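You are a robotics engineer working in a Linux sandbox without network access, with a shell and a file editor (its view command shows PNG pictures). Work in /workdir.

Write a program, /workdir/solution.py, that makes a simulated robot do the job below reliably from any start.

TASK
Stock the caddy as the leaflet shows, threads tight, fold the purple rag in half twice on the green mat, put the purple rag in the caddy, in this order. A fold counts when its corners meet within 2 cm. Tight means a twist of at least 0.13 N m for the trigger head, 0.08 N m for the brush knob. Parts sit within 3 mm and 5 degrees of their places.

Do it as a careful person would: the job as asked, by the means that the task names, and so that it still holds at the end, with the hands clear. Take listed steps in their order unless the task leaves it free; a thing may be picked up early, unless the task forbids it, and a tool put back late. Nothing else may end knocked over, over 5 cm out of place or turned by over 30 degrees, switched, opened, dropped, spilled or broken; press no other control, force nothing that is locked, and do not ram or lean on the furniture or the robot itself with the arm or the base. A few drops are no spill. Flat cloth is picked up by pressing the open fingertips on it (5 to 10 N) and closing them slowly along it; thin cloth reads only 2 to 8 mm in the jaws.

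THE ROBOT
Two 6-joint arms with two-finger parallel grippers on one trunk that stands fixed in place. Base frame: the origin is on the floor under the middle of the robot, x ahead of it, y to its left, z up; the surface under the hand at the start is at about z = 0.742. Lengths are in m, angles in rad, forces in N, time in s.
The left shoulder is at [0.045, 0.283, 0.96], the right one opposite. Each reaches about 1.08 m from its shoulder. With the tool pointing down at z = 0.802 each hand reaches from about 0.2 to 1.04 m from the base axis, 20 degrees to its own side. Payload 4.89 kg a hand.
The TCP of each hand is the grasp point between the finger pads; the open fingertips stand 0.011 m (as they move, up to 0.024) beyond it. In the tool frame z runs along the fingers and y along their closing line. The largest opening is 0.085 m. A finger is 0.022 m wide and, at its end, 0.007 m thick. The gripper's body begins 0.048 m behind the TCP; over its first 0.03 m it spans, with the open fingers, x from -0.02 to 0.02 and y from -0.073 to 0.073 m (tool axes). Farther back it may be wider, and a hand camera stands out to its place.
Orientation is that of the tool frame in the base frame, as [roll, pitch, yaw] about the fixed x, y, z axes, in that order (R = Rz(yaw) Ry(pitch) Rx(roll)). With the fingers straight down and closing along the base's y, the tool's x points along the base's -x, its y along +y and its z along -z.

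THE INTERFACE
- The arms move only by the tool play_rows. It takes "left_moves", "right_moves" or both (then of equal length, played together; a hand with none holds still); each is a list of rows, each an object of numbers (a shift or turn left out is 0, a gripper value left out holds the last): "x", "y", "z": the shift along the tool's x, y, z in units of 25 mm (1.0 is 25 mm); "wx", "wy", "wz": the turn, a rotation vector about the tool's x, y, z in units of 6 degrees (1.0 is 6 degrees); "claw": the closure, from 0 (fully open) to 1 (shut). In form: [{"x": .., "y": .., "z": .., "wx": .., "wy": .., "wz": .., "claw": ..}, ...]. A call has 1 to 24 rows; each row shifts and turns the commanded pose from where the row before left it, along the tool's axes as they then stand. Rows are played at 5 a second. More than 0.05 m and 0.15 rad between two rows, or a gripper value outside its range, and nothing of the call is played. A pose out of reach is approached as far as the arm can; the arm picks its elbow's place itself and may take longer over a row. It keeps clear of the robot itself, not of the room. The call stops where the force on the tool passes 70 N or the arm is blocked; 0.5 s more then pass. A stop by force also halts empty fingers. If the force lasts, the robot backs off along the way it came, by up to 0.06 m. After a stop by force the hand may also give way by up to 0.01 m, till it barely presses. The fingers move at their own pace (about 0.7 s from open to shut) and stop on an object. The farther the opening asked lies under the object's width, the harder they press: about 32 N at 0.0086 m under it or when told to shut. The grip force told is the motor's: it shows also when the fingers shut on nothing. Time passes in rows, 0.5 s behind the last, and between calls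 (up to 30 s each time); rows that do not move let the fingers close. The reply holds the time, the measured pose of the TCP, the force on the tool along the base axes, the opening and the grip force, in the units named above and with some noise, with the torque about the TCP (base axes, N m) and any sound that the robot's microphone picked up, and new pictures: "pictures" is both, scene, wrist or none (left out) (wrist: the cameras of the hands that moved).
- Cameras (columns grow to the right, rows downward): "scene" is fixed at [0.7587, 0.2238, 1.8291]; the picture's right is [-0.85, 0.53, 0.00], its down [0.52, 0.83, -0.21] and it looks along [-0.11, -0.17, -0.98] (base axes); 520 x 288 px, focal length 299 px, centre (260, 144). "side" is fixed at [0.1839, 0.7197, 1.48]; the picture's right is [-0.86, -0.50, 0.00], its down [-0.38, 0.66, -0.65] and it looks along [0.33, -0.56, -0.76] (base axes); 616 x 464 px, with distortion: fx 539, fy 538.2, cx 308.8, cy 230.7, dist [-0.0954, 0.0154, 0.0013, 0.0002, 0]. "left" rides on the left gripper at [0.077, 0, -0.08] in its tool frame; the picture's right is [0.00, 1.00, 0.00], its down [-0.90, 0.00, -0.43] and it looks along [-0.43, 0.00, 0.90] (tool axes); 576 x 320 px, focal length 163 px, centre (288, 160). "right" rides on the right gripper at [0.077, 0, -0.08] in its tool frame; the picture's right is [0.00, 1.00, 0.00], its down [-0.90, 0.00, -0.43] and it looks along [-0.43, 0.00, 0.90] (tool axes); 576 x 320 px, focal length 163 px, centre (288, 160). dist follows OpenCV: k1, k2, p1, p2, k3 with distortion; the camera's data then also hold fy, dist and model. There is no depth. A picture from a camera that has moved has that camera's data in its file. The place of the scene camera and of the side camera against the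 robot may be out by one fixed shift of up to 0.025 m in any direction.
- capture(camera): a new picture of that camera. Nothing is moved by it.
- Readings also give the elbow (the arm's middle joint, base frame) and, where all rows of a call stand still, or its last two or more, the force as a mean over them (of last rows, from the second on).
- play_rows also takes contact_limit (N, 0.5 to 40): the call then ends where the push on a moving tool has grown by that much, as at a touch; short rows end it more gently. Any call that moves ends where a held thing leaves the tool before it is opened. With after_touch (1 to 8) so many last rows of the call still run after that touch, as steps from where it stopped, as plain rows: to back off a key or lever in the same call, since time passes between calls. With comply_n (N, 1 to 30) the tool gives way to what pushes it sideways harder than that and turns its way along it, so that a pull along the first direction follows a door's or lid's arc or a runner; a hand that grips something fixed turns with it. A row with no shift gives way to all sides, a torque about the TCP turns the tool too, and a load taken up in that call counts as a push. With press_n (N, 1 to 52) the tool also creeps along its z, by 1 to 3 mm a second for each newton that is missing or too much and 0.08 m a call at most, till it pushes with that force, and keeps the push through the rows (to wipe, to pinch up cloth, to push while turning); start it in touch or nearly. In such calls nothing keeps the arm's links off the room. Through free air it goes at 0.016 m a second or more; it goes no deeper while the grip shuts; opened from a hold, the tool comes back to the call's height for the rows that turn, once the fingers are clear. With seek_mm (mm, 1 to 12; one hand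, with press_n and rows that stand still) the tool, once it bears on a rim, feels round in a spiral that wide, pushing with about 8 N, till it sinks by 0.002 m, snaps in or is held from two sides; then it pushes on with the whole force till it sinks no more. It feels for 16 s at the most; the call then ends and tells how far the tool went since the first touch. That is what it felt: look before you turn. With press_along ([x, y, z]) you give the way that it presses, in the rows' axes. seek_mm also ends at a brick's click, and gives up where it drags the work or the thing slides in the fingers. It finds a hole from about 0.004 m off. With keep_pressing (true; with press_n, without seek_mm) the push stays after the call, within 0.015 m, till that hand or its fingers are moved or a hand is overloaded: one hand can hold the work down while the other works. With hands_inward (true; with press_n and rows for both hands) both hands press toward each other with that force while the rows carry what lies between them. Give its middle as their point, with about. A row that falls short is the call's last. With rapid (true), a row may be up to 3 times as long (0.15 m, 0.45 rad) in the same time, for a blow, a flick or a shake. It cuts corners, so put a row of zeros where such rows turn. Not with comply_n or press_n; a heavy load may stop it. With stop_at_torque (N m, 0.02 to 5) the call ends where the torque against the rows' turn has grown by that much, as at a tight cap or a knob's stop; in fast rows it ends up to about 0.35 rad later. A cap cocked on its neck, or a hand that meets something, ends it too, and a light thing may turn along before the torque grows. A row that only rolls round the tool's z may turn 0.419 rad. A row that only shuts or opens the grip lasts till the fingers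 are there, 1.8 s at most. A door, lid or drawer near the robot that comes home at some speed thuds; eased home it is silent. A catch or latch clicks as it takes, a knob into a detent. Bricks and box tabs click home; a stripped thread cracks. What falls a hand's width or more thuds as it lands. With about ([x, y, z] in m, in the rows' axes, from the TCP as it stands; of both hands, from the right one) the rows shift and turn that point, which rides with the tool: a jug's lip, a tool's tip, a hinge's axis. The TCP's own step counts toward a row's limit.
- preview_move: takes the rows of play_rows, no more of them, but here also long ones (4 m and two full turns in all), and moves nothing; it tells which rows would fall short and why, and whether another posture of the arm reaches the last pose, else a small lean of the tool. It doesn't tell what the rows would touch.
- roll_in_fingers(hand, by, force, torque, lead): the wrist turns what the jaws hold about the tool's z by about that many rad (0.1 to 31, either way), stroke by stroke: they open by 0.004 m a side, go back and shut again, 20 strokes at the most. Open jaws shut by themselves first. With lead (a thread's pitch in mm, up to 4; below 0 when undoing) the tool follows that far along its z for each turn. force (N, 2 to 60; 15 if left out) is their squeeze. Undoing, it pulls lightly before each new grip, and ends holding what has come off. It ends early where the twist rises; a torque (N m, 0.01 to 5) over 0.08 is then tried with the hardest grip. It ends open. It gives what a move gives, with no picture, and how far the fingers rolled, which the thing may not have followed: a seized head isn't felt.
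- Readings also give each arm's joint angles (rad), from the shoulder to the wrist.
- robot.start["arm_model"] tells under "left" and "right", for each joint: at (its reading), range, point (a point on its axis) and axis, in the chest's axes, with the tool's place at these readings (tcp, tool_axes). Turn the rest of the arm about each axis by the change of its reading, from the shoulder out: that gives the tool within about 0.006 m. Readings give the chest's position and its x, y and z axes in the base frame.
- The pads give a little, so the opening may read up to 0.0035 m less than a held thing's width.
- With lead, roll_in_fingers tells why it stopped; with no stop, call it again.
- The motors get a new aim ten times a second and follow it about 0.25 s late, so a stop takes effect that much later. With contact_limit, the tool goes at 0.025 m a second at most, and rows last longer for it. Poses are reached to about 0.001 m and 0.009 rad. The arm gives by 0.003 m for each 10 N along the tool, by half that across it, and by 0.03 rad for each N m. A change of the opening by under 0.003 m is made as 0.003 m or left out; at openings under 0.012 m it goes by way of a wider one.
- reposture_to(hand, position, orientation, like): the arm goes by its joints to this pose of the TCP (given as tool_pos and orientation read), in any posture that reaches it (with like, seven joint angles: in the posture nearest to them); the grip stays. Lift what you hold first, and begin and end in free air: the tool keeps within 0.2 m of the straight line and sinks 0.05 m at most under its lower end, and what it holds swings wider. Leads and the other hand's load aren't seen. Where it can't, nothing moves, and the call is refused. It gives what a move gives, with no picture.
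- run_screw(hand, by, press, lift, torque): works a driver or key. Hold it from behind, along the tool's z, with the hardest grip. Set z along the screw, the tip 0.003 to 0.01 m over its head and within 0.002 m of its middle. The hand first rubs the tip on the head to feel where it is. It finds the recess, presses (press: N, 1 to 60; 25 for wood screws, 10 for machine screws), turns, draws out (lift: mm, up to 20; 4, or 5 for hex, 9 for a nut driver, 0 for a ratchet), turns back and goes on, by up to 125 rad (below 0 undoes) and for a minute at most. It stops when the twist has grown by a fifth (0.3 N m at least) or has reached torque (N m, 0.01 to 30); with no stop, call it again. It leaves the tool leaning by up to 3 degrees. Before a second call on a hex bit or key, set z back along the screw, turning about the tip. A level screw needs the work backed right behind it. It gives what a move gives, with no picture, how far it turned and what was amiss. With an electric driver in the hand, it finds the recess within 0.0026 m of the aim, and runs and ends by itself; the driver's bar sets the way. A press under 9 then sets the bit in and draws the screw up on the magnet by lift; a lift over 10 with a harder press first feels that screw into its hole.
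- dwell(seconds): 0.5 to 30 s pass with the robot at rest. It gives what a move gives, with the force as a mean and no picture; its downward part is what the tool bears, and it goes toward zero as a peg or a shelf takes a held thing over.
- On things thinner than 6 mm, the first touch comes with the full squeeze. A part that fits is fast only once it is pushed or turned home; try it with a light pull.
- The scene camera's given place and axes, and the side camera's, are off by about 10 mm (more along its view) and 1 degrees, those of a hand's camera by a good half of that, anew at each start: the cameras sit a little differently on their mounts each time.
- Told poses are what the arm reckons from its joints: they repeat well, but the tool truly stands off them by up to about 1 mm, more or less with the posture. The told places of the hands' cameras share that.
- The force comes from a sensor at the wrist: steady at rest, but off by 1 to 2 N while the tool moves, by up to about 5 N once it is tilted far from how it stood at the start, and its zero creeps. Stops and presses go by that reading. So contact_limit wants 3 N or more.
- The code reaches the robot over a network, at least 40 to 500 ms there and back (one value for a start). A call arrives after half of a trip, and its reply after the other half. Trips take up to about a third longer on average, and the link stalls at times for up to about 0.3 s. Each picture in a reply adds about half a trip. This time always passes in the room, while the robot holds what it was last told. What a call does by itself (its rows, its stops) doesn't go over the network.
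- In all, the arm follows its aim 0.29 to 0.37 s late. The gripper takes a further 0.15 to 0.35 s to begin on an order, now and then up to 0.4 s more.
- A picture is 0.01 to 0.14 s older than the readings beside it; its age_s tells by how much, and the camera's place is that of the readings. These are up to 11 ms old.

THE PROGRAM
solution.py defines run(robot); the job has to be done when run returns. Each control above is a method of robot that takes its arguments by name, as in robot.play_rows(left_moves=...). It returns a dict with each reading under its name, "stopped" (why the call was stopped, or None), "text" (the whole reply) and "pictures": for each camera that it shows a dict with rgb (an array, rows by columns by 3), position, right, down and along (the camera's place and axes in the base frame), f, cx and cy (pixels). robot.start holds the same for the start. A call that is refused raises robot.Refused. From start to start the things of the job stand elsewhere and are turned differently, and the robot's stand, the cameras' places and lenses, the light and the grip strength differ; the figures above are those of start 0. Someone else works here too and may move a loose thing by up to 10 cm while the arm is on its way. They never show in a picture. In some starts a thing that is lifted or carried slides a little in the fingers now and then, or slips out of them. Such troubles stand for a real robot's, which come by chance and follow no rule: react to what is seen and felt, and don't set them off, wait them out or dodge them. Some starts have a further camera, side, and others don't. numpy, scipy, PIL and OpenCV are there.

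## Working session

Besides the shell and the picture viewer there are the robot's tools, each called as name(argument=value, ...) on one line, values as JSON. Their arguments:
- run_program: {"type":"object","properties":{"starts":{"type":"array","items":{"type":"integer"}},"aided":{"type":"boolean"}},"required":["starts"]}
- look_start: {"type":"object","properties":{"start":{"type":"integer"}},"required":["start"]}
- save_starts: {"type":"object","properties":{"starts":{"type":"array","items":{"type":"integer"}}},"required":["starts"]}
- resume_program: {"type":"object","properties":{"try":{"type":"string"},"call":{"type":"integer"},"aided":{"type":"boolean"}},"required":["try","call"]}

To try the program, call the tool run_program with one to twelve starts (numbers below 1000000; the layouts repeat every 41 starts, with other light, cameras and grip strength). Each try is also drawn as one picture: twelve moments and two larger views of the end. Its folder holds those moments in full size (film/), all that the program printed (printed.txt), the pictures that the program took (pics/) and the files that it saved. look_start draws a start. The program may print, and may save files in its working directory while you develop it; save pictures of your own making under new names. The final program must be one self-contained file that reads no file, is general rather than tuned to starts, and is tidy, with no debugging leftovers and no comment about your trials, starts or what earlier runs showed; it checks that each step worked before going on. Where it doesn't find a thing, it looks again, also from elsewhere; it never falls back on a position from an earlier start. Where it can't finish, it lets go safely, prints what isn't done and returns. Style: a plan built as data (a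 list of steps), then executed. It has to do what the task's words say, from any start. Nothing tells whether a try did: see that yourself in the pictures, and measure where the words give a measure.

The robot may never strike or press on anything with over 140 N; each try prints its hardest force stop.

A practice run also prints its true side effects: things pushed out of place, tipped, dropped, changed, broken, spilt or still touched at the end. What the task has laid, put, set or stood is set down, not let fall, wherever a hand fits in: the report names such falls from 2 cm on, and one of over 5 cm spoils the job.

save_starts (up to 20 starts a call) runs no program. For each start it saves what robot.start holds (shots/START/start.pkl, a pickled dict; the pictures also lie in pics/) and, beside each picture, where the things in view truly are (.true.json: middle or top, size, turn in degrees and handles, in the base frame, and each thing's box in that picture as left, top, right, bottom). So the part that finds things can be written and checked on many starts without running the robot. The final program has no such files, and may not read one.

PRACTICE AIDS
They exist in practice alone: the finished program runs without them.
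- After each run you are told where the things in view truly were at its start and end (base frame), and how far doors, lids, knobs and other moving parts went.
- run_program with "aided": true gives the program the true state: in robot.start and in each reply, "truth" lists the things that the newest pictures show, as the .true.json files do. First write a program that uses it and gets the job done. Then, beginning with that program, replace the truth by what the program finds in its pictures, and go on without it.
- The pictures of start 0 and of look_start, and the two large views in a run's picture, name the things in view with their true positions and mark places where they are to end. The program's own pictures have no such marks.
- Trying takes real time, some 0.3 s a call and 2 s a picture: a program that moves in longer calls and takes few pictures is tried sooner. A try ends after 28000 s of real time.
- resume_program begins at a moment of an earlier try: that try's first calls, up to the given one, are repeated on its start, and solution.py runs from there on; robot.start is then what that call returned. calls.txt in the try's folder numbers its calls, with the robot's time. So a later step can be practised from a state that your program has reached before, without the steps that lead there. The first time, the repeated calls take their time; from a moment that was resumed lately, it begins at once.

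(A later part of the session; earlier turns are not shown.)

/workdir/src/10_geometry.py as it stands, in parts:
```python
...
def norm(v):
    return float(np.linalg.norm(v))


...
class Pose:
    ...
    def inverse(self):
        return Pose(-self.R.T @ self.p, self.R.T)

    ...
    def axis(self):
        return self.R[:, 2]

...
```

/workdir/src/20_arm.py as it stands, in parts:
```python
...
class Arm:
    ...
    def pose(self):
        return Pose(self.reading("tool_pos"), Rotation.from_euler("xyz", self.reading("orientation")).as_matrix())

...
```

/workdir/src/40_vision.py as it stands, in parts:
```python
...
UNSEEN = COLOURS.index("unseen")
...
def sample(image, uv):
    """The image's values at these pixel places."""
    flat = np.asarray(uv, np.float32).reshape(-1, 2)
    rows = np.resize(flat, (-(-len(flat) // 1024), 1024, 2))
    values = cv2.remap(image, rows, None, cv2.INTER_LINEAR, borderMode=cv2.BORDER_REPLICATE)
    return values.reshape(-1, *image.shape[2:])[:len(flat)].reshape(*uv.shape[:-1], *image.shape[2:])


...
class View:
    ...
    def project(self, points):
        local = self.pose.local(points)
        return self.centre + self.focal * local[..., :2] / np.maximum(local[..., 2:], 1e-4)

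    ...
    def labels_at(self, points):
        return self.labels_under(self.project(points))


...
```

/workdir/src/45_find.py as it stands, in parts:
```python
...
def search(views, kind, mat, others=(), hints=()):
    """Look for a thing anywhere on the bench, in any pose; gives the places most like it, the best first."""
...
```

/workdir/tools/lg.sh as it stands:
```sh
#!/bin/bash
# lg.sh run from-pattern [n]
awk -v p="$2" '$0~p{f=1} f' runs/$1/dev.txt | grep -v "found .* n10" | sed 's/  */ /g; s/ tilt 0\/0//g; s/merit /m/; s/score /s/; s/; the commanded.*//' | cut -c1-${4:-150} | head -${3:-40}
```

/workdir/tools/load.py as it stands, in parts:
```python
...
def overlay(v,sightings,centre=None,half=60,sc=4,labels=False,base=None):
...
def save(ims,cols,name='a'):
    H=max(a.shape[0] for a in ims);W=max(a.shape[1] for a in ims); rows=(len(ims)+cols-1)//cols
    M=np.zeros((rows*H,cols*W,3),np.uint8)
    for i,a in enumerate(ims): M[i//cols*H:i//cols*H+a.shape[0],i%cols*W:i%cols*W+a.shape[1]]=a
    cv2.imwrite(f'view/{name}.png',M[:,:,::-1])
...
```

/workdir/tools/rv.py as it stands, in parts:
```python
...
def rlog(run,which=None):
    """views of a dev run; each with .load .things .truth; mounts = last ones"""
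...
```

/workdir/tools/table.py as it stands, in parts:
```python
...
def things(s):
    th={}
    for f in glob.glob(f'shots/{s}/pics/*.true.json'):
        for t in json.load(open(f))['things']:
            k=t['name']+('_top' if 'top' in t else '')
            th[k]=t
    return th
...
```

```bash
cd /workdir; grep -H "arc " runs/025*/dev.txt | sed 's/runs.025_start//; s/dev.txt://; s/0000[0-9]*//g' | awk '{printf "%s %s %s %s| ", $1,$2,$(NF-1),$NF}'; echo; for s in 128 132 139 141 143 148 163; do echo "-- $s"; awk '/== screw on the brush knob/{f=1} /== put in the roller/{f=0} f' runs/025_start$s/dev.txt | grep -v "found" | tail -6 | sed 's/  */ /g' | cut -c1-130 | grep -v "=====" | head -5; done; cat > tools/fell.py <<'E'
import pickle,sys,numpy as np
for s in sys.argv[2:]:
    d=pickle.load(open(f'runs/{s}/log.pkl','rb')); last=None
    for i,e in enumerate(d['items']):
        t=e['truth'].get(sys.argv[1])
        if t and (last is None or np.linalg.norm(np.array(t['centre'])-last)>0.004): print(s,'v%d call %d'%(i,e['call']),np.round(t['centre'],3),t['tilt']); last=np.array(t['centre'])
E
python tools/fell.py "square bottle" 025_start{128,132,139,163}
```

```text
128/ 310 1.8 3.9| 128/ 673 0.1 0.1| 132/ 239 1.5 4.2| 132/ 539 0.1 0.1| 136/ 243 3.5 2.2| 136/ 893 0.0 0.0| 139/ 459 4.7 1.0| 139/ 909 0.1 0.1| 141/ 296 2.3 3.4| 141/ 535 0.0 0.2| 143/ 536 4.7 1.0| 143/ 747 0.1 0.1| 148/ 800 3.6 2.1| 148/1224 #454 0.0 0.2| 153/ 254 3.3 2.4| 163/ 246 1.4 4.3| 163/ 536 0.1 0.1| 
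-- 128
1755 #1019 v87 firm [0.22 0.21 0.13]
1756 #1020 v87 firm [0.19 0.12 0.13]
1757 #1021 v87 firm [0.17 0.15 0.14]
1758 #1022 v87 firm [0.15 0.13 0.14]
1759 #1023 v87 firm [0.15 0.13 0.15]
-- 132
1595 #995 v64 stroke True total 2166 z 36.2 [ 0. -0.5 0.2] [0.09 0.03 0.13] 0.0276 yaw 134
1600 #999 v64 stroke False total 2167 z 38.5 [ 0.6 -0.4 0.5] [ 0.13 0.02 -0.04] 0.0276 yaw 133
1601 #1000 v64 firm [ 0.11 -0.03 0. ]
1602 #1001 v64 firm [ 0.1 -0.03 -0.01]
1603 #1002 v64 firm [ 0.08 -0.03 0.21]
-- 139
2191 #1084 v109 firm [-0.18 -0.2 -0.03]
2193 #1085 v109 firm [-0.18 -0.22 0.1 ]
2194 #1086 v109 firm [-0.19 -0.26 0.1 ]
2195 #1087 v109 firm [-0.14 -0.21 0.08]
2196 #1088 v109 firm [-0.17 -0.2 0.26]
-- 141
1598 #963 v64 firm [ 0.19 -0.02 0.12]
1599 #964 v64 firm [ 0.15 -0.01 0.13]
1600 #965 v64 firm [ 0.18 -0.03 0.14]
1601 #966 v64 firm [ 0.15 -0.08 0.14]
1602 #967 v64 firm [0.13 0.03 0.15]
-- 143
1913 #1079 v81 stroke True total 2180 z 35.6 [ 0. 0.2 -0.5] [0. 0.02 0.14] 0.0275 yaw 120
1919 #1083 v81 stroke False total 2180 z 38.4 [ 0.1 0. -0.6] [ 0. 0.01 -0.04] 0.0281 yaw 120
1920 #1084 v81 firm [ 0.01 0.04 -0.02]
1921 #1085 v81 firm [0. 0.01 0.14]
1922 #1086 v81 firm [0.02 0.11 0.24]
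-- 148
2260 #1220 v180 firm [0.05 0.04 0.12]
2261 #1221 v180 firm [0.11 0.01 0.12]
2262 #1222 v180 firm [0.02 0. 0.13]
2263 #1223 v180 firm [0.06 0.02 0.13]
2264 #1224 v180 firm [0.14 0.02 0.15]
-- 163
1644 #966 v63 stroke False total 2162 z 37.9 [ 0.6 -0.3 0.9] [ 0.01 -0.06 -0.01] 0.0276 yaw 138
1645 #967 v63 firm [ 0.02 -0.06 0.03]
1646 #968 v63 firm [ 0.07 -0.03 0.02]
1647 #969 v63 firm [ 0.01 -0.04 0.05]
1648 #970 v63 firm [0.02 0.01 0.15]
025_start128 v0 call 2 [ 0.822 -0.472  0.806] 0
025_start128 v15 call 32 [0.786 0.108 0.873] 0
025_start128 v16 call 39 [0.789 0.11  0.811] 0
025_start128 v79 call 233 [0.789 0.149 0.808] 96
025_start132 v0 call 2 [ 0.633 -0.297  0.806] 0
025_start132 v15 call 34 [0.838 0.301 0.873] 1
025_start132 v16 call 36 [0.836 0.301 0.878] 3
025_start132 v17 call 53 [0.836 0.302 0.811] 0
025_start132 v50 call 184 [0.836 0.341 0.808] 97
025_start132 v114 call 1198 [0.837 0.345 0.807] 97
025_start139 v0 call 2 [ 0.628 -0.122  0.806] 0
025_start139 v18 call 39 [0.836 0.252 0.873] 1
025_start139 v19 call 41 [0.839 0.251 0.87 ] 2
025_start139 v20 call 57 [0.837 0.252 0.811] 0
025_start139 v92 call 259 [0.827 0.228 0.987] 2
025_start139 v93 call 261 [0.734 0.134 0.781] 88
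025_start163 v0 call 2 [ 0.657 -0.216  0.806] 0
025_start163 v18 call 41 [0.686 0.401 0.874] 0
025_start163 v19 call 48 [0.686 0.4   0.811] 0
025_start163 v49 call 167 [0.683 0.441 0.808] 96
025_start163 v114 call 1206 [0.684 0.445 0.807] 96
```

```bash
cd /workdir; export OMP_NUM_THREADS=1 OPENBLAS_NUM_THREADS=1; python tools/rv.py 2 raw 025_start163:48,49 025_start139:91,92; python - <<'E'
exec(open('tools/rv.py').read().split("if __name__")[0])
for run,ids in (('025_start163',[48,49,50]),('025_start132',[49,50]),('025_start128',[78,79]),('025_start139',[91,92])):
    b,V=rlog(run,ids)
    for i in ids:
        v=V[i]; C=v.things[caddy].pose; T=C.inverse()@v.tool; r=v.item['readings']
        print(run[-3:],i,v.item['side'],v.item['call'],'tool in caddy',(T.p*1000).round(),'camera dir',T.R[:,0].round(2),'axis',T.axis.round(2),np.round(r[v.item['side']+'_joint angles'],2))
E
sed -n 160,170p runs/025_start163/calls.txt
```

```text
163 48 left 160 tool in caddy [  5. 101.  86.] camera dir [ 1.  0. -0.] axis [-0.  0. -1.] [-0.07  0.54  0.    1.74  2.28  1.57  1.51]
163 49 left 167 tool in caddy [ 23. 111. 222.] camera dir [ 0.91  0.42 -0.  ] axis [-0. -0. -1.] [-0.04  0.4   0.    1.54  1.94  1.57  1.97]
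163 50 left 169 tool in caddy [  6.  82. 222.] camera dir [ 0.09 -1.   -0.  ] axis [ 0.  0. -1.] [-0.07  0.33  0.    1.65  1.98  1.57  0.02]
132 49 left 176 tool in caddy [  5. 101.  85.] camera dir [ 1. -0. -0.] axis [-0.    0.01 -1.  ] [0.07 0.89 0.   1.1  2.   1.58 1.64]
132 50 left 184 tool in caddy [ 24. 109. 222.] camera dir [0.94 0.35 0.  ] axis [ 0. -0. -1.] [0.09 0.82 0.   0.86 1.68 1.57 2.02]
128 78 right 210 tool in caddy [-20.   1. 251.] camera dir [-1.   -0.09 -0.  ] axis [ 0. -0. -1.] [0.48 0.75 0.   0.91 1.66 1.57 1.97]
128 79 right 233 tool in caddy [ 17. 116. 223.] camera dir [0.7  0.71 0.  ] axis [ 0.  0. -1.] [ 0.39  1.04  0.    0.44  1.49  1.58 -1.97]
139 91 left 249 tool in caddy [-17.  11. 252.] camera dir [-0.87  0.5  -0.01] axis [ 0.01 -0.   -1.  ] [ 0.12  0.56  0.    1.23  1.79  1.57 -1.98]
139 92 left 259 tool in caddy [ 24. 107. 223.] camera dir [0.97 0.26 0.  ] axis [ 0.  0. -1.] [0.16 0.86 0.   0.79 1.65 1.57 1.98]
160 415.3 s capture
161 416.7 s play_rows
162 418.1 s play_rows
163 421.9 s play_rows
164 423.3 s play_rows
165 424.5 s play_rows
166 427.2 s play_rows
167 427.3 s capture
168 431.6 s play_rows
169 431.7 s capture
170 436.2 s play_rows
```

View /workdir/view/a.png

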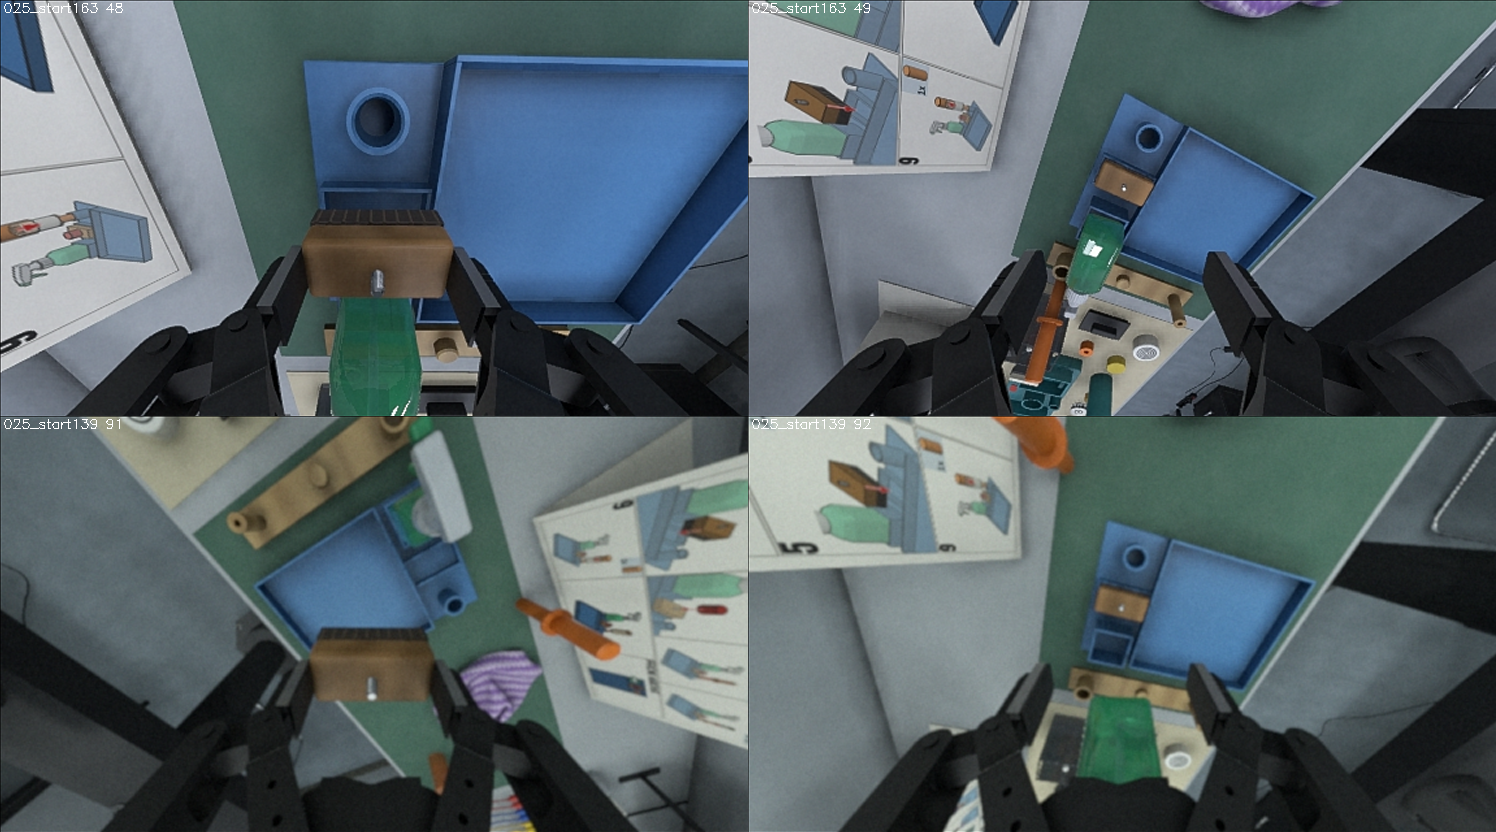

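```bash
cd /workdir; for s in 132 148 153; do echo "-- $s"; grep -B4 "left the tool" runs/025_start$s/dev.txt | grep -v "check\|found\|^--" | sed 's/  */ /g; s/ tilt 0\/0//g; s/score /s/; s/; the commanded.*//; s/ | fit err.*//' | cut -c1-120; done; echo; echo "-- 136"; grep -m3 -B4 "left the tool" runs/025_start136/dev.txt | grep -v "check\|found\|^--" | sed 's/  */ /g; s/ tilt 0\/0//g; s/score /s/; s/; the commanded.*//; s/ | fit err.*//' | cut -c1-120; tools/lg.sh 025_start136 "arc 0.0" 5; echo; grep -h "in hand 0" runs/025*/dev.txt | python3 -c "
import sys,re
for l in sys.stdin:
    m=re.search(r'assumed err \[(.*?)\] tilt (\d+)/(\d+)',l)
    if m and (max(abs(float(x)) for x in m[1].split())>2.5 or abs(int(m[2])-int(m[3]))>4): print(re.sub(' +',' ',l.strip())[:150])
"; grep -c SLID runs/025*/dev.txt | tr '\n' ' '
```

```text
-- 132
1695 #1042 v79 carry right cost 2.66 rank 0 slant 29>29 home True [ 0.869 -0.191 0.742] [0.838 0.164 0.827]
1715 #1048 v80 take True [ 0.3 -0.2 0.2] 0.0364 0.0391
1715 #1049 v81 in hand grip s0.76/79 drift [-2.2 3.5] 2.0deg | assumed err [-0.9 -0. 0.5]
1718 #1050 v81 STOPPED stopped in row 9 (right hand): the held thing left the tool
-- 148
 104 #35 v16 take True [ 0.6 -0.6 -1.2] 0.0473 0.0484
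 104 #36 v17 in hand grip s0.72/74 drift [-0.3 0.7] -0.8deg | assumed err [-0.9 -0.5 -0.1]
 109 #38 v18 in hand 0.58 s0.65/86 drift [1.2 3.9] -1.1deg | assumed err [-1.9 -0.4 -2.4] tilt 0/1
 123 #43 v20 STOPPED stopped in row 18 (right hand): the held thing left the tool
 604 #221 v94 carry left cost 1.67 rank 0 slant 0>0 home True [0.538 0.103 0.742] [0.802 0.122 0.862]
 619 #226 v95 take True [ 0. 0.1 -0.1] 0.018 0.018000000000000002
 619 #227 v96 in hand grip s0.75/66 drift [-1.8 0.8] -1.8deg | assumed err [0.2 0. 0.2]
 622 #228 v96 STOPPED stopped in row 12 (left hand): the held thing left the tool
 919 #345 v131 take True [-0.1 0.2 -0.9] 0.0701 0.069
 919 #346 v132 in hand grip s0.71/163 drift [-1.7 2. ] 2.4deg | assumed err [-1.1 -0.7 -0.1]
 925 #348 v133 in hand 0.66 s0.74/164 drift [-1.7 2.9] 2.1deg | assumed err [-0.8 0.7 -0.1]
 933 #351 v134 STOPPED stopped in row 11 (right hand): the held thing left the tool
-- 153
 512 #201 v66 SLID
 515 #203 v67 in hand 0.53 s0.71/166 drift [-1.5 0.3] -1.6deg | assumed err [ 0. -0.6 4.2] tilt 2/1
 534 #210 v70 STOPPED stopped in row 12 (left hand): the held thing left the tool
 681 #256 v96 carry right cost 6.56 rank 0 slant 58>60 home False [0.615 0.197 0.78 ] [ 0.544 -0.253 0.76 ]
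 702 #263 v97 take True [ 0.2 -0.6 -31.9] 0.0699 0.069
 702 #264 v98 in hand grip s0.85/119 drift [0.6 3.1] 0.7deg | assumed err [-0.9 -0.2 -0.5] tilt 91/90
 704 #265 v98 STOPPED stopped in row 5 (right hand): the held thing left the tool

-- 136
 371 #139 v40 take True [-0.3 0. -0.2] 0.07 0.069
 371 #140 v41 in hand grip s0.76/164 drift [-1.5 1.2] 2.5deg | assumed err [ 1. -0.3 0.5]
 377 #142 v42 in hand 0.64 s0.75/164 drift [-0.5 1. ] 2.6deg | assumed err [ 0.4 -0.4 0.3] tilt 2/3
 385 #145 v43 STOPPED stopped in row 11 (right hand): the held thing left the tool
 893 #334 v108 arc 0.0 0.0
 893 #334 v108 stroke True total 0 z 41.6 [-0.5 0.7 1. ] [-0.11 -0.06 -0.01] 0.0276 yaw -145
 898 #337 v108 stroke True total 0 z 41.6 [-0.3 0.6 1.4] [-0.06 -0.04 0. ] 0.0287 yaw -145
 903 #340 v108 stroke True total 0 z 45.2 [-7.7 -4. 8.5] [-0.13 0.04 0.02] 0.0 yaw -145
 908 #343 v108 STOPPED stopped in row 1 (right hand): the held thing left the tool
 954 #370 v108 stroke True total 0 z 41.4 [-0.7 0.5 0.5] [-0.11 -0.03 -0.02] 0.0 yaw -145
 959 #373 v108 stroke True total 0 z 41.5 [-0.6 -0.1 0.3] [-0.01 -0.06 -0.01] 0.0 yaw -145
 964 #376 v108 stroke True total 0 z 41.5 [-0.6 0.2 0.4] [-0.04 -0.07 -0.01] 0.0 yaw -145
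 969 #379 v108 stroke True total 0 z 41.6 [-0.1 0. 0.2] [-0.02 0. -0.02] 0.0 yaw -145
 974 #382 v108 STOPPED stopped in row 1 (right hand): the held thing left the tool
 893 #334 v108 arc 0.0 0.0
 893 #334 v108 stroke True total 0 z 41.6 [-0.5 0.7 1. ] [-0.11 -0.06 -0.01] 0.0276 yaw -145
 898 #337 v108 stroke True total 0 z 41.6 [-0.3 0.6 1.4] [-0.06 -0.04 0. ] 0.0287 yaw -145
 903 #340 v108 stroke True total 0 z 45.2 [-7.7 -4. 8.5] [-0.13 0.04 0.02] 0.0 yaw -145
 908 #343 v108 STOPPED stopped in row 1 (right hand): the held thing left the tool

2226 #1245 v135 in hand 0.49 score 0.56/76 drift [-2.9 4.2] -0.2deg | assumed err [-1.2 1.1 1.1] tilt 179/0 | fit err [-4.1 1. 5.3] tilt 179/0
2663 #1417 v213 in hand 0.32 score 0.82/27 drift [-6.8 6. ] -2.3deg | assumed err [3.6 0.4 1.6] tilt 0/179 | fit err [-3.2 0.3 7.6] tilt 2/179
2664 #1419 v214 in hand 0.77 score 0.77/28 drift [-0.6 0.3] 0.1deg | assumed err [-3.6 0.4 7.4] tilt 0/178 | fit err [-4.3 0.4 7.7] tilt 0/178
2743 #1471 v215 in hand 0.72 score 0.84/27 drift [-1.3 1.7] 1.3deg | assumed err [-5.7 1.2 7.3] tilt 90/92 | fit err [-7. 1.2 8.9] tilt 91/92
100 #36 v16 in hand 0.64 score 0.63/100 drift [-1. 1.5] 1.5deg | assumed err [ 0.2 -0.1 4.8] tilt 0/3 | fit err [-0.8 -0.2 6.3] tilt 1/3
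1818 #1083 v97 in hand 0.41 score 0.76/73 drift [ 1.2 -1.1] -2.0deg | assumed err [-2.1 0.1 6. ] tilt 90/86 | fit err [-0.9 -0.1 4.8] tilt 88/86
1865 #1104 v104 in hand 0.65 score 0.65/60 drift [-0.2 -0.2] 0.1deg | assumed err [-3.5 0.3 5.4] tilt 0/5 | fit err [-3.6 0.3 5.2] tilt 0/5
2030 #1198 v114 in hand 0.22 score 0.53/79 drift [-3.3 1.8] -2.3deg | assumed err [ 2.4 -0.2 -0.2] tilt 179/0 | fit err [-0.9 -0.1 1.7] tilt 177/0
127 #43 v19 in hand 0.60 score 0.59/93 drift [-0.5 0.1] -0.0deg | assumed err [-2. 0.3 3.9] tilt 0/3 | fit err [-2.5 0.3 4. ] tilt 0/3
149 #51 v23 in hand 0.50 score 0.55/95 drift [ 2.5 -2.6] -2.3deg | assumed err [-2.9 -0.6 4. ] tilt 0/2 | fit err [-0.3 -0.6 1.4] tilt 2/2
282 #97 v43 in hand 0.62 score 0.62/97 drift [-0.5 0.1] 0.3deg | assumed err [-3.1 -0.5 4. ] tilt 0/2 | fit err [-3.6 -0.5 4.1] tilt 0/2
760 #268 v117 in hand 0.53 score 0.54/73 drift [-0.6 0.4] -0.8deg | assumed err [ 2.9 -0.8 -1.5] tilt 0/4 | fit err [ 2.3 -0.9 -1.1] tilt 0/4
779 #276 v121 in hand 0.34 score 0.59/70 drift [-4.1 1.1] -2.2deg | assumed err [ 3.2 -0.3 -1.6] tilt 0/4 | fit err [-0.9 -0.1 -0.5] tilt 2/4
884 #314 v138 in hand 0.53 score 0.56/73 drift [-1. 0.1] -0.8deg | assumed err [ 3. -0.9 -1.3] tilt 0/4 | fit err [ 2. -1. -1.2] tilt 1/4
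902 #322 v142 in hand 0.33 score 0.55/67 drift [-4.7 0.5] -2.4deg | assumed err [ 3.3 -0.4 -1.5] tilt 0/4 | fit err [-1.4 -0.2 -1. ] tilt 2/4
1008 #360 v159 in hand 0.61 score 0.61/66 drift [ 0.4 -0.9] 0.0deg | assumed err [ 1.8 -0.4 -5.5] tilt 0/1 | fit err [ 2.2 -0.4 -6.4] tilt 0/1
1027 #368 v163 in hand 0.44 score 0.57/69 drift [-3.1 4.2] 1.3deg | assumed err [ 2.5 -0.3 -5.2] tilt 0/1 | fit err [-0.5 -0. -1.1] tilt 1/1
1134 #406 v180 in hand 0.56 score 0.52/65 drift [ 0.4 -2.4] -0.8deg | assumed err [ 2.8 -0.2 -5.5] tilt 0/2 | fit err [ 3.2 -0.4 -8. ] tilt 0/2
1152 #414 v184 in hand 0.36 score 0.45/66 drift [-5.8 7.1] -3.9deg | assumed err [ 2.4 -0. -5.3] tilt 0/1 | fit err [-3.4 0.1 1.7] tilt 3/1
129 #41 v19 in hand 0.69 score 0.69/81 drift [-0. -0.1] 0.1deg | assumed err [ 2.9 0. -3.7] tilt 0/2 | fit err [ 2.8 0. -3.7] tilt 0/2
2406 #1168 v138 in hand 0.50 score 0.50/87 drift [-0.6 2.9] 0.1deg | assumed err [-5.9 -0.4 14.6] tilt 0/0 | fit err [-6.4 -0.3 17.5] tilt 0/0
2498 #1220 v139 in hand 0.55 score 0.56/86 drift [0.6 0.5] -0.5deg | assumed err [-5.3 -0.6 14.7] tilt 179/0 | fit err [-4.7 -0.5 15.2] tilt 179/0
2642 #1273 v161 in hand 0.45 score 0.57/32 drift [-9.7 7.8] -2.5deg | assumed err [ 1.3 0.3 -1.3] tilt 0/179 | fit err [-8.4 0.2 6.5] tilt 2/179
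2644 #1275 v162 in hand 0.59 score 0.64/32 drift [-0.8 1.2] -0.4deg | assumed err [-7.3 0.8 5.9] tilt 0/177 | fit err [-8.1 0.8 7.1] tilt 0/177
2735 #1328 v163 in hand 0.62 score 0.81/90 drift [-3.8 8.1] -3.4deg | assumed err [-8.6 -0.8 7.8] tilt 89/90 | fit err [-12.4 -0.7 15.8] tilt 86/90
2832 #1365 v180 in hand 0.59 score 0.58/72 drift [-0.6 0.4] 1.2deg | assumed err [-2. -0.6 7.7] tilt 0/0 | fit err [-2.6 -0.6 8.1] tilt 1/0
2923 #1417 v181 in hand 0.75 score 0.76/70 drift [0.2 0.3] 0.9deg | assumed err [-1.5 0. 7.7] tilt 90/90 | fit err [-1.3 0.1 8. ] tilt 89/90
3020 #1452 v197 in hand 0.42 score 0.60/28 drift [-1.4 0.7] 0.1deg | assumed err [ 2. 1. -1.6] tilt 0/180 | fit err [ 0.6 0.9 -0.9] tilt 0/180
3211 #1541 v215 in hand 0.59 score 0.58/71 drift [-0. 0.6] 0.8deg | assumed err [-2.2 -0.4 7. ] tilt 0/0 | fit err [-2.2 -0.4 7.6] tilt 1/0
3302 #1593 v216 in hand 0.63 score 0.58/72 drift [ 1.1 -1.7] 1.7deg | assumed err [-1.2 -0.2 6.9] tilt 90/90 | fit err [-0.1 -0.1 5.1] tilt 88/90
3404 #1628 v232 in hand 0.50 score 0.67/29 drift [-6.2 6.2] -0.4deg | assumed err [ 2.6 0.7 -1.3] tilt 0/180 | fit err [-3.6 0.6 4.9] tilt 0/180
3406 #1630 v233 in hand 0.58 score 0.67/31 drift [-4.6 3.4] 0.5deg | assumed err [-3.6 0.7 5.3] tilt 0/179 | fit err [-8.3 0.6 8.7] tilt 0/179
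3497 #1683 v234 in hand 0.69 score 0.80/30 drift [-0.9 1.5] 0.3deg | assumed err [-4.7 0.1 6.1] tilt 90/90 | fit err [-5.6 0.2 7.6] tilt 90/90
2353 #1264 v172 in hand 0.52 score 0.65/78 drift [-4.2 8.6] 1.1deg | assumed err [-1. 0.4 0.3] tilt 179/0 | fit err [-5.2 0.5 8.9] tilt 179/0
106 #35 v16 in hand 0.73 score 0.76/62 drift [ 2.7 -0.9] -4.1deg | assumed err [-4. 0.1 -0.5] tilt 0/4 | fit err [-1.4 0.3 -1.4] tilt 3/4
2534 #1353 v208 in hand 0.65 score 0.64/70 drift [-0.9 0.2] -0.3deg | assumed err [ 0.5 -0. -0.3] tilt 179/0 | fit err [-0.4 -0.2 -0.1] tilt 179/0
2618 #1387 v224 in hand 0.59 score 0.80/40 drift [-3. 5.3] -0.7deg | assumed err [-0.6 -0.1 3. ] tilt 90/93 | fit err [-3.6 -0.3 8.3] tilt 90/93
2689 #1415 v233 in hand 0.40 score 0.82/27 drift [-2.6 1.8] 0.9deg | assumed err [2.6 0.6 0.1] tilt 0/180 | fit err [0. 0.5 1.8] tilt 1/180
2858 #1502 v250 in hand 0.36 score 0.45/69 drift [-1.9 8.9] 3.7deg | assumed err [-4.6 -0.1 -3.7] tilt 0/3 | fit err [-6.5 -0.2 5.1] tilt 3/3
112 #39 v18 in hand 0.65 score 0.70/92 drift [-1.5 4.4] 0.9deg | assumed err [ 0.2 -0.8 -2.6] tilt 0/0 | fit err [-1.3 -0.9 1.8] tilt 0/0
245 #100 v36 in hand 0.52 score 0.68/69 drift [-1.4 5.1] 4.2deg | assumed err [ 0.4 -0.9 -2.1] tilt 0/6 | fit err [-1. -1.1 3. ] tilt 4/6
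247 #102 v37 in hand 0.72 score 0.73/68 drift [-0.5 -0.2] -0.5deg | assumed err [-0.3 -0.8 3.1] tilt 0/1 | fit err [-0.8 -0.8 3. ] tilt 0/1
515 #203 v67 in hand 0.53 score 0.71/166 drift [-1.5 0.3] -1.6deg | assumed err [ 0. -0.6 4.2] tilt 2/1 | fit err [-1.4 -0.8 4.5] tilt 0/1
168 #61 v25 in hand 0.67 score 0.68/98 drift [-0.5 1.8] 0.1deg | assumed err [-3.7 1.5 2.2] tilt 0/1 | fit err [-4.2 1.6 3.9] tilt 0/1
1928 #1100 v91 in hand 0.61 score 0.63/82 drift [-1.8 0.8] -0.4deg | assumed err [-0.1 -0.1 0.9] tilt 179/0 | fit err [-1.9 -0.2 1.7] tilt 179/0
2065 #1154 v113 in hand 0.25 score 0.72/28 drift [-1.4 0.4] 1.0deg | assumed err [1.7 0.7 2. ] tilt 0/179 | fit err [0.3 0.6 2.4] tilt 1/179
2234 #1242 v131 in hand 0.61 score 0.67/71 drift [-0.4 0.1] 1.0deg | assumed err [-1.5 0.5 10. ] tilt 0/0 | fit err [-1.9 0.5 10. ] tilt 1/0
2316 #1294 v132 in hand 0.71 score 0.76/73 drift [0.6 0.7] 0.1deg | assumed err [-1.5 0.4 9.1] tilt 90/89 | fit err [-0.9 0.3 9.9] tilt 90/89
2428 #1338 v151 in hand 0.40 score 0.84/28 drift [-2.4 1.2] 0.8deg | assumed err [ 2.3 -0.2 0.9] tilt 0/180 | fit err [-0.1 -0.3 2.1] tilt 0/180
2509 #1390 v152 in hand 0.44 score 0.55/29 drift [-3.9 3.3] 1.0deg | assumed err [2.8 0.2 1.7] tilt 89/90 | fit err [-1. 0.2 4.9] tilt 90/90
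2675 #1477 v169 in hand 0.43 score 0.68/69 drift [-6.9 6.7] 0.5deg | assumed err [-2.6 0.4 1.3] tilt 90/89 | fit err [-9.5 0.5 8. ] tilt 90/89
2791 #1522 v188 in hand 0.12 score 0.82/29 drift [-2.4 0.2] 0.8deg | assumed err [2. 0.5 2.5] tilt 0/179 | fit err [-0.5 0.4 2.7] tilt 1/179
2871 #1574 v189 in hand 0.30 score 0.46/29 drift [-3.2 2.4] 1.0deg | assumed err [2.8 0.1 2.2] tilt 89/89 | fit err [-0.4 0.1 4.6] tilt 90/89
runs/025_start128/dev.txt:2 runs/025_start132/dev.txt:5 runs/025_start135/dev.txt:9 runs/025_start136/dev.txt:0 runs/025_start139/dev.txt:9 runs/025_start141/dev.txt:2 runs/025_start143/dev.txt:1 runs/025_start145/dev.txt:0 runs/025_start148/dev.txt:5 runs/025_start153/dev.txt:2 runs/025_start156/dev.txt:2 runs/025_start163/dev.txt:5 
```

```bash
cd /workdir; for s in 135 156; do echo "-- $s"; grep -m1 -B9 "caddy is not to be found" runs/025_start$s/dev.txt | sed 's/  */ /g; s/ tilt 0\/0//g; s/score /s/; s/; the commanded.*//; s/ | fit err.*//' | cut -c1-120; done; grep -h "check caddy n1" runs/025*/dev.txt | sed 's/.*score //; s/\/.*//' | sort -n | awk '{printf "%s ",$1}'; echo; grep -h "found caddy n3" runs/025*/dev.txt | sed 's/.*merit //; s/ .*//' | sort -n | uniq -c | awk '{printf "%s:%s ",$2,$1}'; for s in 143 148 132; do echo "-- $s";  tools/lg.sh 025_start$s "== put in the roll cover" 400 | grep -v "found\|check" | cut -c1-110 | head -12; done
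```

```text
-- 135
 89 #28 v13 check bottle n1 merit 0.55 s0.53/214 gap 2.6 [-1.2 2. 0.1] err [-0.2 1.3 0.5]
 104 #34 v16 found bottle n3 merit 0.67 [ 0.623 -0.316 0.807] tilt 0 err [-0.6 1.4 0.6]
 116 #37 v16 take True [ 0.1 0.4 -0.2] 0.0485 0.0484
 116 #38 v17 in hand grip s0.62/87 drift [ 3.9 -2. ] -1.9deg | assumed err [-0.7 0.1 -0.2]
 124 #41 v18 in hand 0.40 s0.54/95 drift [-1.7 4.2] 3.0deg | assumed err [-1.7 -0.5 -0.3]
 124 #41 v18 SLID
 127 #43 v19 in hand 0.60 s0.59/93 drift [-0.5 0.1] -0.0deg | assumed err [-2. 0.3 3.9] tilt 0/3
 127 #43 v19 check caddy n1 merit 0.46 s0.54/576 gap 0.9 [0.6 0.7 0. ] err [-0.2 0.5] yaw -0.7
 142 #49 v22 found caddy n3 merit 0.31 [0.585 0.232 0.766] tilt 0 err [-2.2 1. ] yaw -0.4
 142 #49 v22 TROUBLE the caddy is not to be found
-- 156
 198 #73 v28 ===== screw on the trigger head
 212 #79 v31 found trigger head n3 merit 0.61 [0.721 0.303 0.784] tilt 4 err [-1.5 1.6 -0.5] tilt 4/1
 212 #79 v31 carry left cost 2.09 rank 0 slant 4>0 home True [0.738 0.301 0.749] [0.848 0.139 0.862]
 225 #82 v32 check trigger head n1 merit 0.65 s0.71/129 gap 1.4 [0.2 0.7 1. ] err [-1.3 2.3 0.5] tilt 4/1
 230 #84 v32 take True [-0. -0.3 0.3] 0.018 0.018000000000000002
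 230 #85 v33 in hand grip s0.51/62 drift [-2.5 0.7] -4.4deg | assumed err [1.7 0.3 0.5] tilt 4/1
 235 #87 v34 in hand 0.49 s0.50/75 drift [2.8 2.4] -0.0deg | assumed err [ 1.7 -0.1 -0.7] tilt 0/4
 235 #87 v34 check caddy n1 merit 0.45 s0.49/735 gap 0.6 [-0.1 0.6 0. ] err [-0.5 1.9] yaw 0.5
 248 #93 v37 found caddy n3 merit 0.29 [0.732 0.107 0.766] tilt 0 err [-0.3 1.8] yaw 0.3
 248 #93 v37 TROUBLE the caddy is not to be found
0.38 0.45 0.45 0.48 0.49 0.49 0.49 0.49 0.50 0.50 0.50 0.51 0.51 0.51 0.51 0.52 0.52 0.53 0.53 0.53 0.53 0.53 0.54 0.54 0.54 0.54 0.54 0.54 0.55 0.55 0.56 0.56 0.57 0.58 0.59 0.59 0.60 0.61 0.62 0.62 0.62 0.63 0.63 0.63 0.64 0.64 0.64 0.64 0.64 0.64 0.65 0.65 0.65 0.65 0.65 0.66 0.66 0.66 0.67 0.67 0.67 0.68 0.68 0.69 0.71 0.71 0.71 0.72 0.72 0.72 0.72 0.73 0.73 0.74 0.75 0.75 0.75 0.75 0.75 0.75 0.76 0.76 0.77 0.77 0.78 0.78 0.78 0.78 0.79 0.79 0.79 0.79 0.80 0.80 0.80 0.80 0.80 0.80 0.81 0.81 0.81 0.81 0.82 0.82 0.84 0.84 
0.29:1 0.30:2 0.31:10 0.35:1 0.36:3 0.51:2 0.52:1 0.53:1 0.54:2 0.55:4 0.56:3 0.57:6 0.58:1 0.59:4 0.60:8 0.61:4 0.62:8 0.63:5 0.64:6 0.65:10 0.66:5 0.67:1 0.68:2 0.69:1 -- 143
2106 #1155 v105 ===== put in the roll cover
2127 #1162 v108 carry left cost 2.26 rank 0 slant 15>14 home True [ 0.703 -0.221 0.742] [0.793 0.16 0.829]
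2153 #1169 v109 take True [ 0.6 0.3 -0.4] 0.0429 0.0461
2153 #1170 v110 in hand grip s0.62/79 drift [-0.9 -0.7] -0.2deg | assumed err [1. 0.5 1. ] | fit err [0.1 0.7 
2158 #1172 v111 in hand 0.60 s0.59/80 drift [ 0.1 -0.4] -0.0deg | assumed err [-0.6 -0.4 0.5] tilt 0/1 | fit e
2164 #1175 v111 peck 0 left 73.5 at [-0.2 -0.3] [ 0.3 -0.1 0.7]
2166 #1176 v111 press left 65.9 [0. 0. 0.2] rim [11. -8.] 0.0429
2171 #1177 v111 peck 1 left -0.6 at [ 0.2 -0.4] [-0.1 -0.7 2. ]
2194 #1186 v114 END real 2602 cpu 209
-- 148
2419 #1287 v201 ===== put in the roll cover
2432 #1293 v204 carry right cost 2.05 rank 0 slant 0>0 home True [ 0.636 -0.15 0.742] [0.67 0.091 0.829]
2450 #1298 v205 take True [0.1 0.6 0.5] 0.0424 0.0461
2450 #1299 v206 in hand grip s0.66/71 drift [-0.8 0.5] -0.4deg | assumed err [-0.3 -0.4 0.6] | fit err [-1.1 -
2454 #1301 v207 in hand 0.55 s0.64/70 drift [-1.7 1.1] -0.8deg | assumed err [-0.2 -0.4 0.6] | fit err [-1.9 -
2460 #1304 v207 peck 0 left 74.0 at [0.3 0.5] [-0.4 -0.3 1.7]
2461 #1305 v207 press left 73.9 [-0.3 0.1 4.7] rim [ 10. -12.] 0.042
2464 #1307 v207 peck 1 left 74.1 at [-0.3 1. ] [ 0.7 -0.3 1.3]
2466 #1308 v207 press left 74.0 [ 0.2 -0.5 4.3] rim [ 6. 24.] 0.042
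2468 #1310 v207 peck 2 left 73.7 at [-0. 0.9] [0.3 0.5 2.7]
2470 #1311 v207 press left 73.3 [0.1 1.1 4.7] rim [-18. -8.] 0.042
2473 #1313 v207 peck 3 left 73.9 at [0.8 0.3] [0.2 0.1 1.8]
-- 132
1909 #1130 v107 ===== put in the roll cover
1922 #1136 v110 carry left cost 2.26 rank 0 slant 15>14 home True [ 0.716 -0.181 0.742] [0.837 0.166 0.829]
1948 #1143 v111 take True [ 0.3 0.5 -0.3] 0.0424 0.0461
1948 #1144 v112 in hand grip s0.58/79 drift [-4. 2.4] -0.8deg | assumed err [ 1.1 -0.1 0. ] | fit err [-2.9 -0
1953 #1146 v113 in hand 0.40 s0.57/80 drift [-3. 1.5] -0.4deg | assumed err [0.7 0.1 0.5] | fit err [-2.3 0.1 
1958 #1149 v113 peck 0 left 73.7 at [0.3 0. ] [-0.1 0.3 1.9]
1960 #1150 v113 press left 73.6 [-0.2 0.4 5.9] rim [ 5. -24.] 0.0424
1963 #1152 v113 peck 1 left 73.4 at [0.1 0.2] [0.4 1. 1.1]
1965 #1153 v113 press left 73.6 [-1.2 0.3 6.5] rim [ 32. -41.] 0.0424
1967 #1155 v113 peck 2 left 73.3 at [-0.5 0.5] [0.1 0.7 2.3]
1969 #1156 v113 press left 72.6 [0.1 0.3 5.5] rim [ 16. -53.] 0.0424
1971 #1158 v113 peck 3 left 73.3 at [-0.6 2.1] [0.2 0.6 1.8]
```

```bash
cd /workdir; export OMP_NUM_THREADS=1 OPENBLAS_NUM_THREADS=1; cat > tools/t20.py <<'E'
exec(open('tools/rv.py').read().split("if __name__")[0])
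ims=[]
for run,ids in (('025_start135',[21]),('025_start156',[36])):
    b,V=rlog(run,lambda i,e:i<=ids[-1])
    print([np.round(V[i].tint[V[i].size[1]//2,0]*0,1) is None for i in ids], [(a.cast[0].round(2),round(float(a.cast[1]),2)) for a in b.arms])
    for i in ids:
        v=V[i]; ims+=[overlay(v,[],None,(288,160),1.0,l) for l in (False,True)]
        P=v.things[caddy].pose; uv=v.project(P(np.array([[0,-0.04,0.005],[0.05,-0.1,0.005],[-0.05,0,0.005]]))); print(sample(v.tint,uv).round(2).tolist(),sample(v.light,uv).round(2))
save(ims,2)
E
python tools/t20.py
```

```text
[False] [(array([-0.27, -0.11], dtype=float32), 4.57), (array([-0.28, -0.11], dtype=float32), 4.39)]
[[-0.09000000357627869, 0.4000000059604645], [-0.07000000029802322, 0.38999998569488525], [-0.09000000357627869, 0.4000000059604645]] [0.31 0.37 0.24]
[False] [(array([-0.26, -0.14], dtype=float32), 4.41), (array([-0.26, -0.13], dtype=float32), 4.43)]
[[-0.10000000149011612, 0.4000000059604645], [-0.07000000029802322, 0.3799999952316284], [-0.12999999523162842, 0.46000000834465027]] [0.29 0.35 0.16]
```

View /workdir/view/a.png

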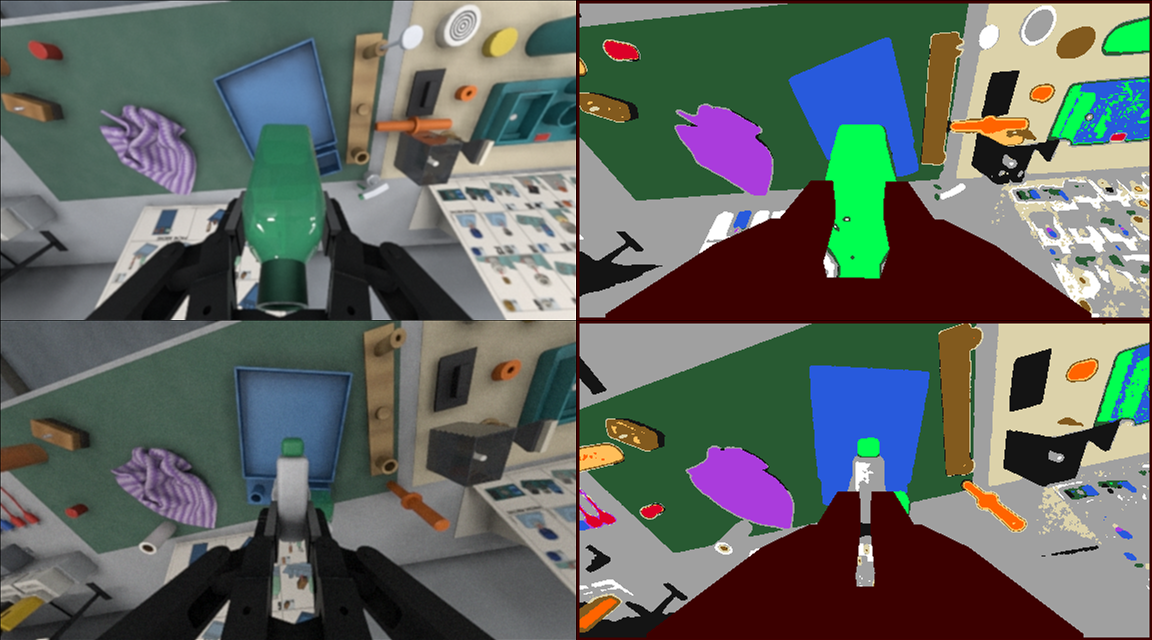

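```bash
cd /workdir; f(){ sed 's/  */ /g; s/ tilt 0\/0//g; s/score /s/; s/merit /m/; s/; the commanded.*//; s/ | fit err.*//' | cut -c1-112; }; echo 148; grep -B5 "didn't close well on the trigger" runs/025_start148/dev.txt | grep -v "^--" | f | head -12; for s in 128 136 148 153; do echo $s; grep -B4 "no longer where" runs/025_start$s/dev.txt | grep "found\|TROUB" | f; done; echo 153; grep "found brush n\|carry" runs/025_start153/dev.txt | tail -8 | f; echo 145; grep "found trigger\|found roller" runs/025_start145/dev.txt | head -3 | f
```

```text
148
 320 #120 v51 found trigger head n3 m0.67 [0.671 0.461 0.756] tilt 89 err [-2.2 -0.9 1.5] tilt 89/88
 320 #120 v51 carry left cost 5.66 rank 1 slant 44>45 home False [0.633 0.464 0.76 ] [0.562 0.008 0.742]
 335 #123 v52 check trigger head n1 m0.51 s0.52/148 gap 2.3 [ 0.7 -0.1 -2. ] err [-1.5 -1. -0.5] tilt 89/88
 350 #129 v55 found trigger head n3 m0.67 [0.671 0.461 0.757] tilt 89 err [-2.2 -1. 2. ] tilt 89/88
 361 #131 v55 take False [ -0.2 0.5 -60.1] 0.0415 0.0338
 362 #133 v55 TROUBLE the fingers didn't close well on the trigger head
 388 #149 v65 found trigger head n10 m0.63 [0.671 0.461 0.756] tilt 86 err [-1.8 -0.9 0.8] tilt 86/88
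 434 #156 v68 found trigger head n3 m0.67 [0.671 0.461 0.756] tilt 88 err [-1.9 -0.8 1. ] tilt 88/88
 434 #156 v68 carry left cost 4.65 rank 1 slant 43>45 home False [0.633 0.464 0.76 ] [0.562 0.008 0.742]
 446 #159 v69 check trigger head n1 m0.55 s0.64/144 gap 1.9 [ 0.8 -0.1 -1.5] err [-1.2 -0.9 -0.5] tilt 88/88
 448 #160 v69 take False [ 0.1 0.6 -57.8] 0.0415 0.0338
 450 #162 v69 TROUBLE the fingers didn't close well on the trigger head
128
 451 #166 v56 found brush n3 m0.65 [ 0.768 -0.436 0.765] tilt 0 err [ 0.6 0.9 -0. ]
 466 #172 v59 found brush n3 m0.64 [ 0.767 -0.436 0.765] tilt 0 err [ 0.3 0.7 -0.2]
 466 #172 v59 TROUBLE the brush is no longer where it was
136
 461 #168 v56 found brush n3 m0.58 [0.47 0.252 0.765] tilt 0 err [-0.6 0.6 -5. ]
 488 #177 v60 found brush n3 m0.62 [0.471 0.251 0.769] tilt 0 err [ 0.4 -0. -0.7]
 488 #177 v60 TROUBLE the brush is no longer where it was
 567 #200 v73 found brush n3 m0.57 [0.471 0.252 0.765] tilt 0 err [ 0.1 0.5 -4.7]
 593 #209 v77 found brush n3 m0.63 [0.471 0.251 0.769] tilt 1 err [-0.2 -0.1 -0.8] tilt 1/0
 593 #209 v77 TROUBLE the brush is no longer where it was
148
1006 #374 v147 found brush n3 m0.60 [0.678 0.186 0.765] tilt 0 err [-0.7 -1.1 -4.6]
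1030 #383 v151 found brush n3 m0.69 [0.678 0.186 0.77 ] tilt 0 err [-1.2 -0.9 -0.2]
1030 #383 v151 TROUBLE the brush is no longer where it was
153
 399 #162 v47 found brush n3 m0.68 [ 0.472 -0.203 0.765] tilt 0 err [-1.1 -1.9 -0.3]
 413 #168 v50 found brush n3 m0.66 [ 0.471 -0.202 0.765] tilt 0 err [-1.9 -1.3 -0.1]
 413 #168 v50 TROUBLE the brush is no longer where it was
153
 731 #281 v108 found brush n10 m0.56 [0.612 0.208 0.78 ] tilt 67 err [-10.4 4.3 4.1] tilt 67/113
 778 #288 v111 found brush n3 m0.52 [0.611 0.208 0.78 ] tilt 67 err [-11.4 3.9 4.4] tilt 67/113
 806 #304 v121 found brush n10 m0.64 [0.622 0.203 0.775] tilt 112 err [-0. -0.9 -0.9] tilt 112/113
 852 #311 v124 found brush n3 m0.67 [0.621 0.202 0.776] tilt 112 err [-0.9 -1.6 0.5] tilt 112/113
 880 #327 v134 found brush n10 m0.67 [0.622 0.203 0.776] tilt 112 err [-0.2 -0.7 -0.5] tilt 112/113
 927 #334 v137 found brush n3 m0.67 [0.621 0.202 0.776] tilt 112 err [-1. -1.7 0. ] tilt 112/113
 954 #350 v147 found brush n10 m0.67 [0.622 0.203 0.775] tilt 113 err [-0.3 -0.9 -0.8] tilt 113/113
1001 #357 v150 found brush n3 m0.66 [0.621 0.202 0.776] tilt 111 err [-1. -1.6 0.5] tilt 111/113
145
 26 #16 v9 found roller handle n10 m0.67 [0.95 0.566 0.761] tilt 96 err [-2.2 -1. 1.2] tilt 96/96
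 26 #16 v9 found trigger head n10 m0.63 [0.73 0.562 0.756] tilt 98 err [ 0.9 -1.8 1.4] tilt 98/98
 207 #80 v30 found trigger head n3 m0.64 [0.73 0.563 0.756] tilt 101 err [ 0.9 -1.2 1. ] tilt 101/98
```

```bash
cd /workdir; export OMP_NUM_THREADS=1 OPENBLAS_NUM_THREADS=1; cat > tools/t21.py <<'E'
exec(open('tools/rv.py').read().split("if __name__")[0])
ims=[]
for run,kind in (('025_start145',trigger),('025_start153',brush),('025_start145',handle)):
    d=pickle.load(open(f'runs/{run}/log.pkl','rb')); n=len(d['items']); b,V=rlog(run,range(n-13,n))
    v=V[n-1]; c=v.things[kind].middle
    W=sorted([w for w in V.values() if w.n>1 and w.labels_at(c)!=UNSEEN],key=lambda w:norm(w.pose.p-c))[:3]
    ims+=[overlay(w,[v.things[kind]],c,(62,42),3.6) for w in W]
save(ims,3)
E
python tools/t21.py
```

```text
(no output)
```

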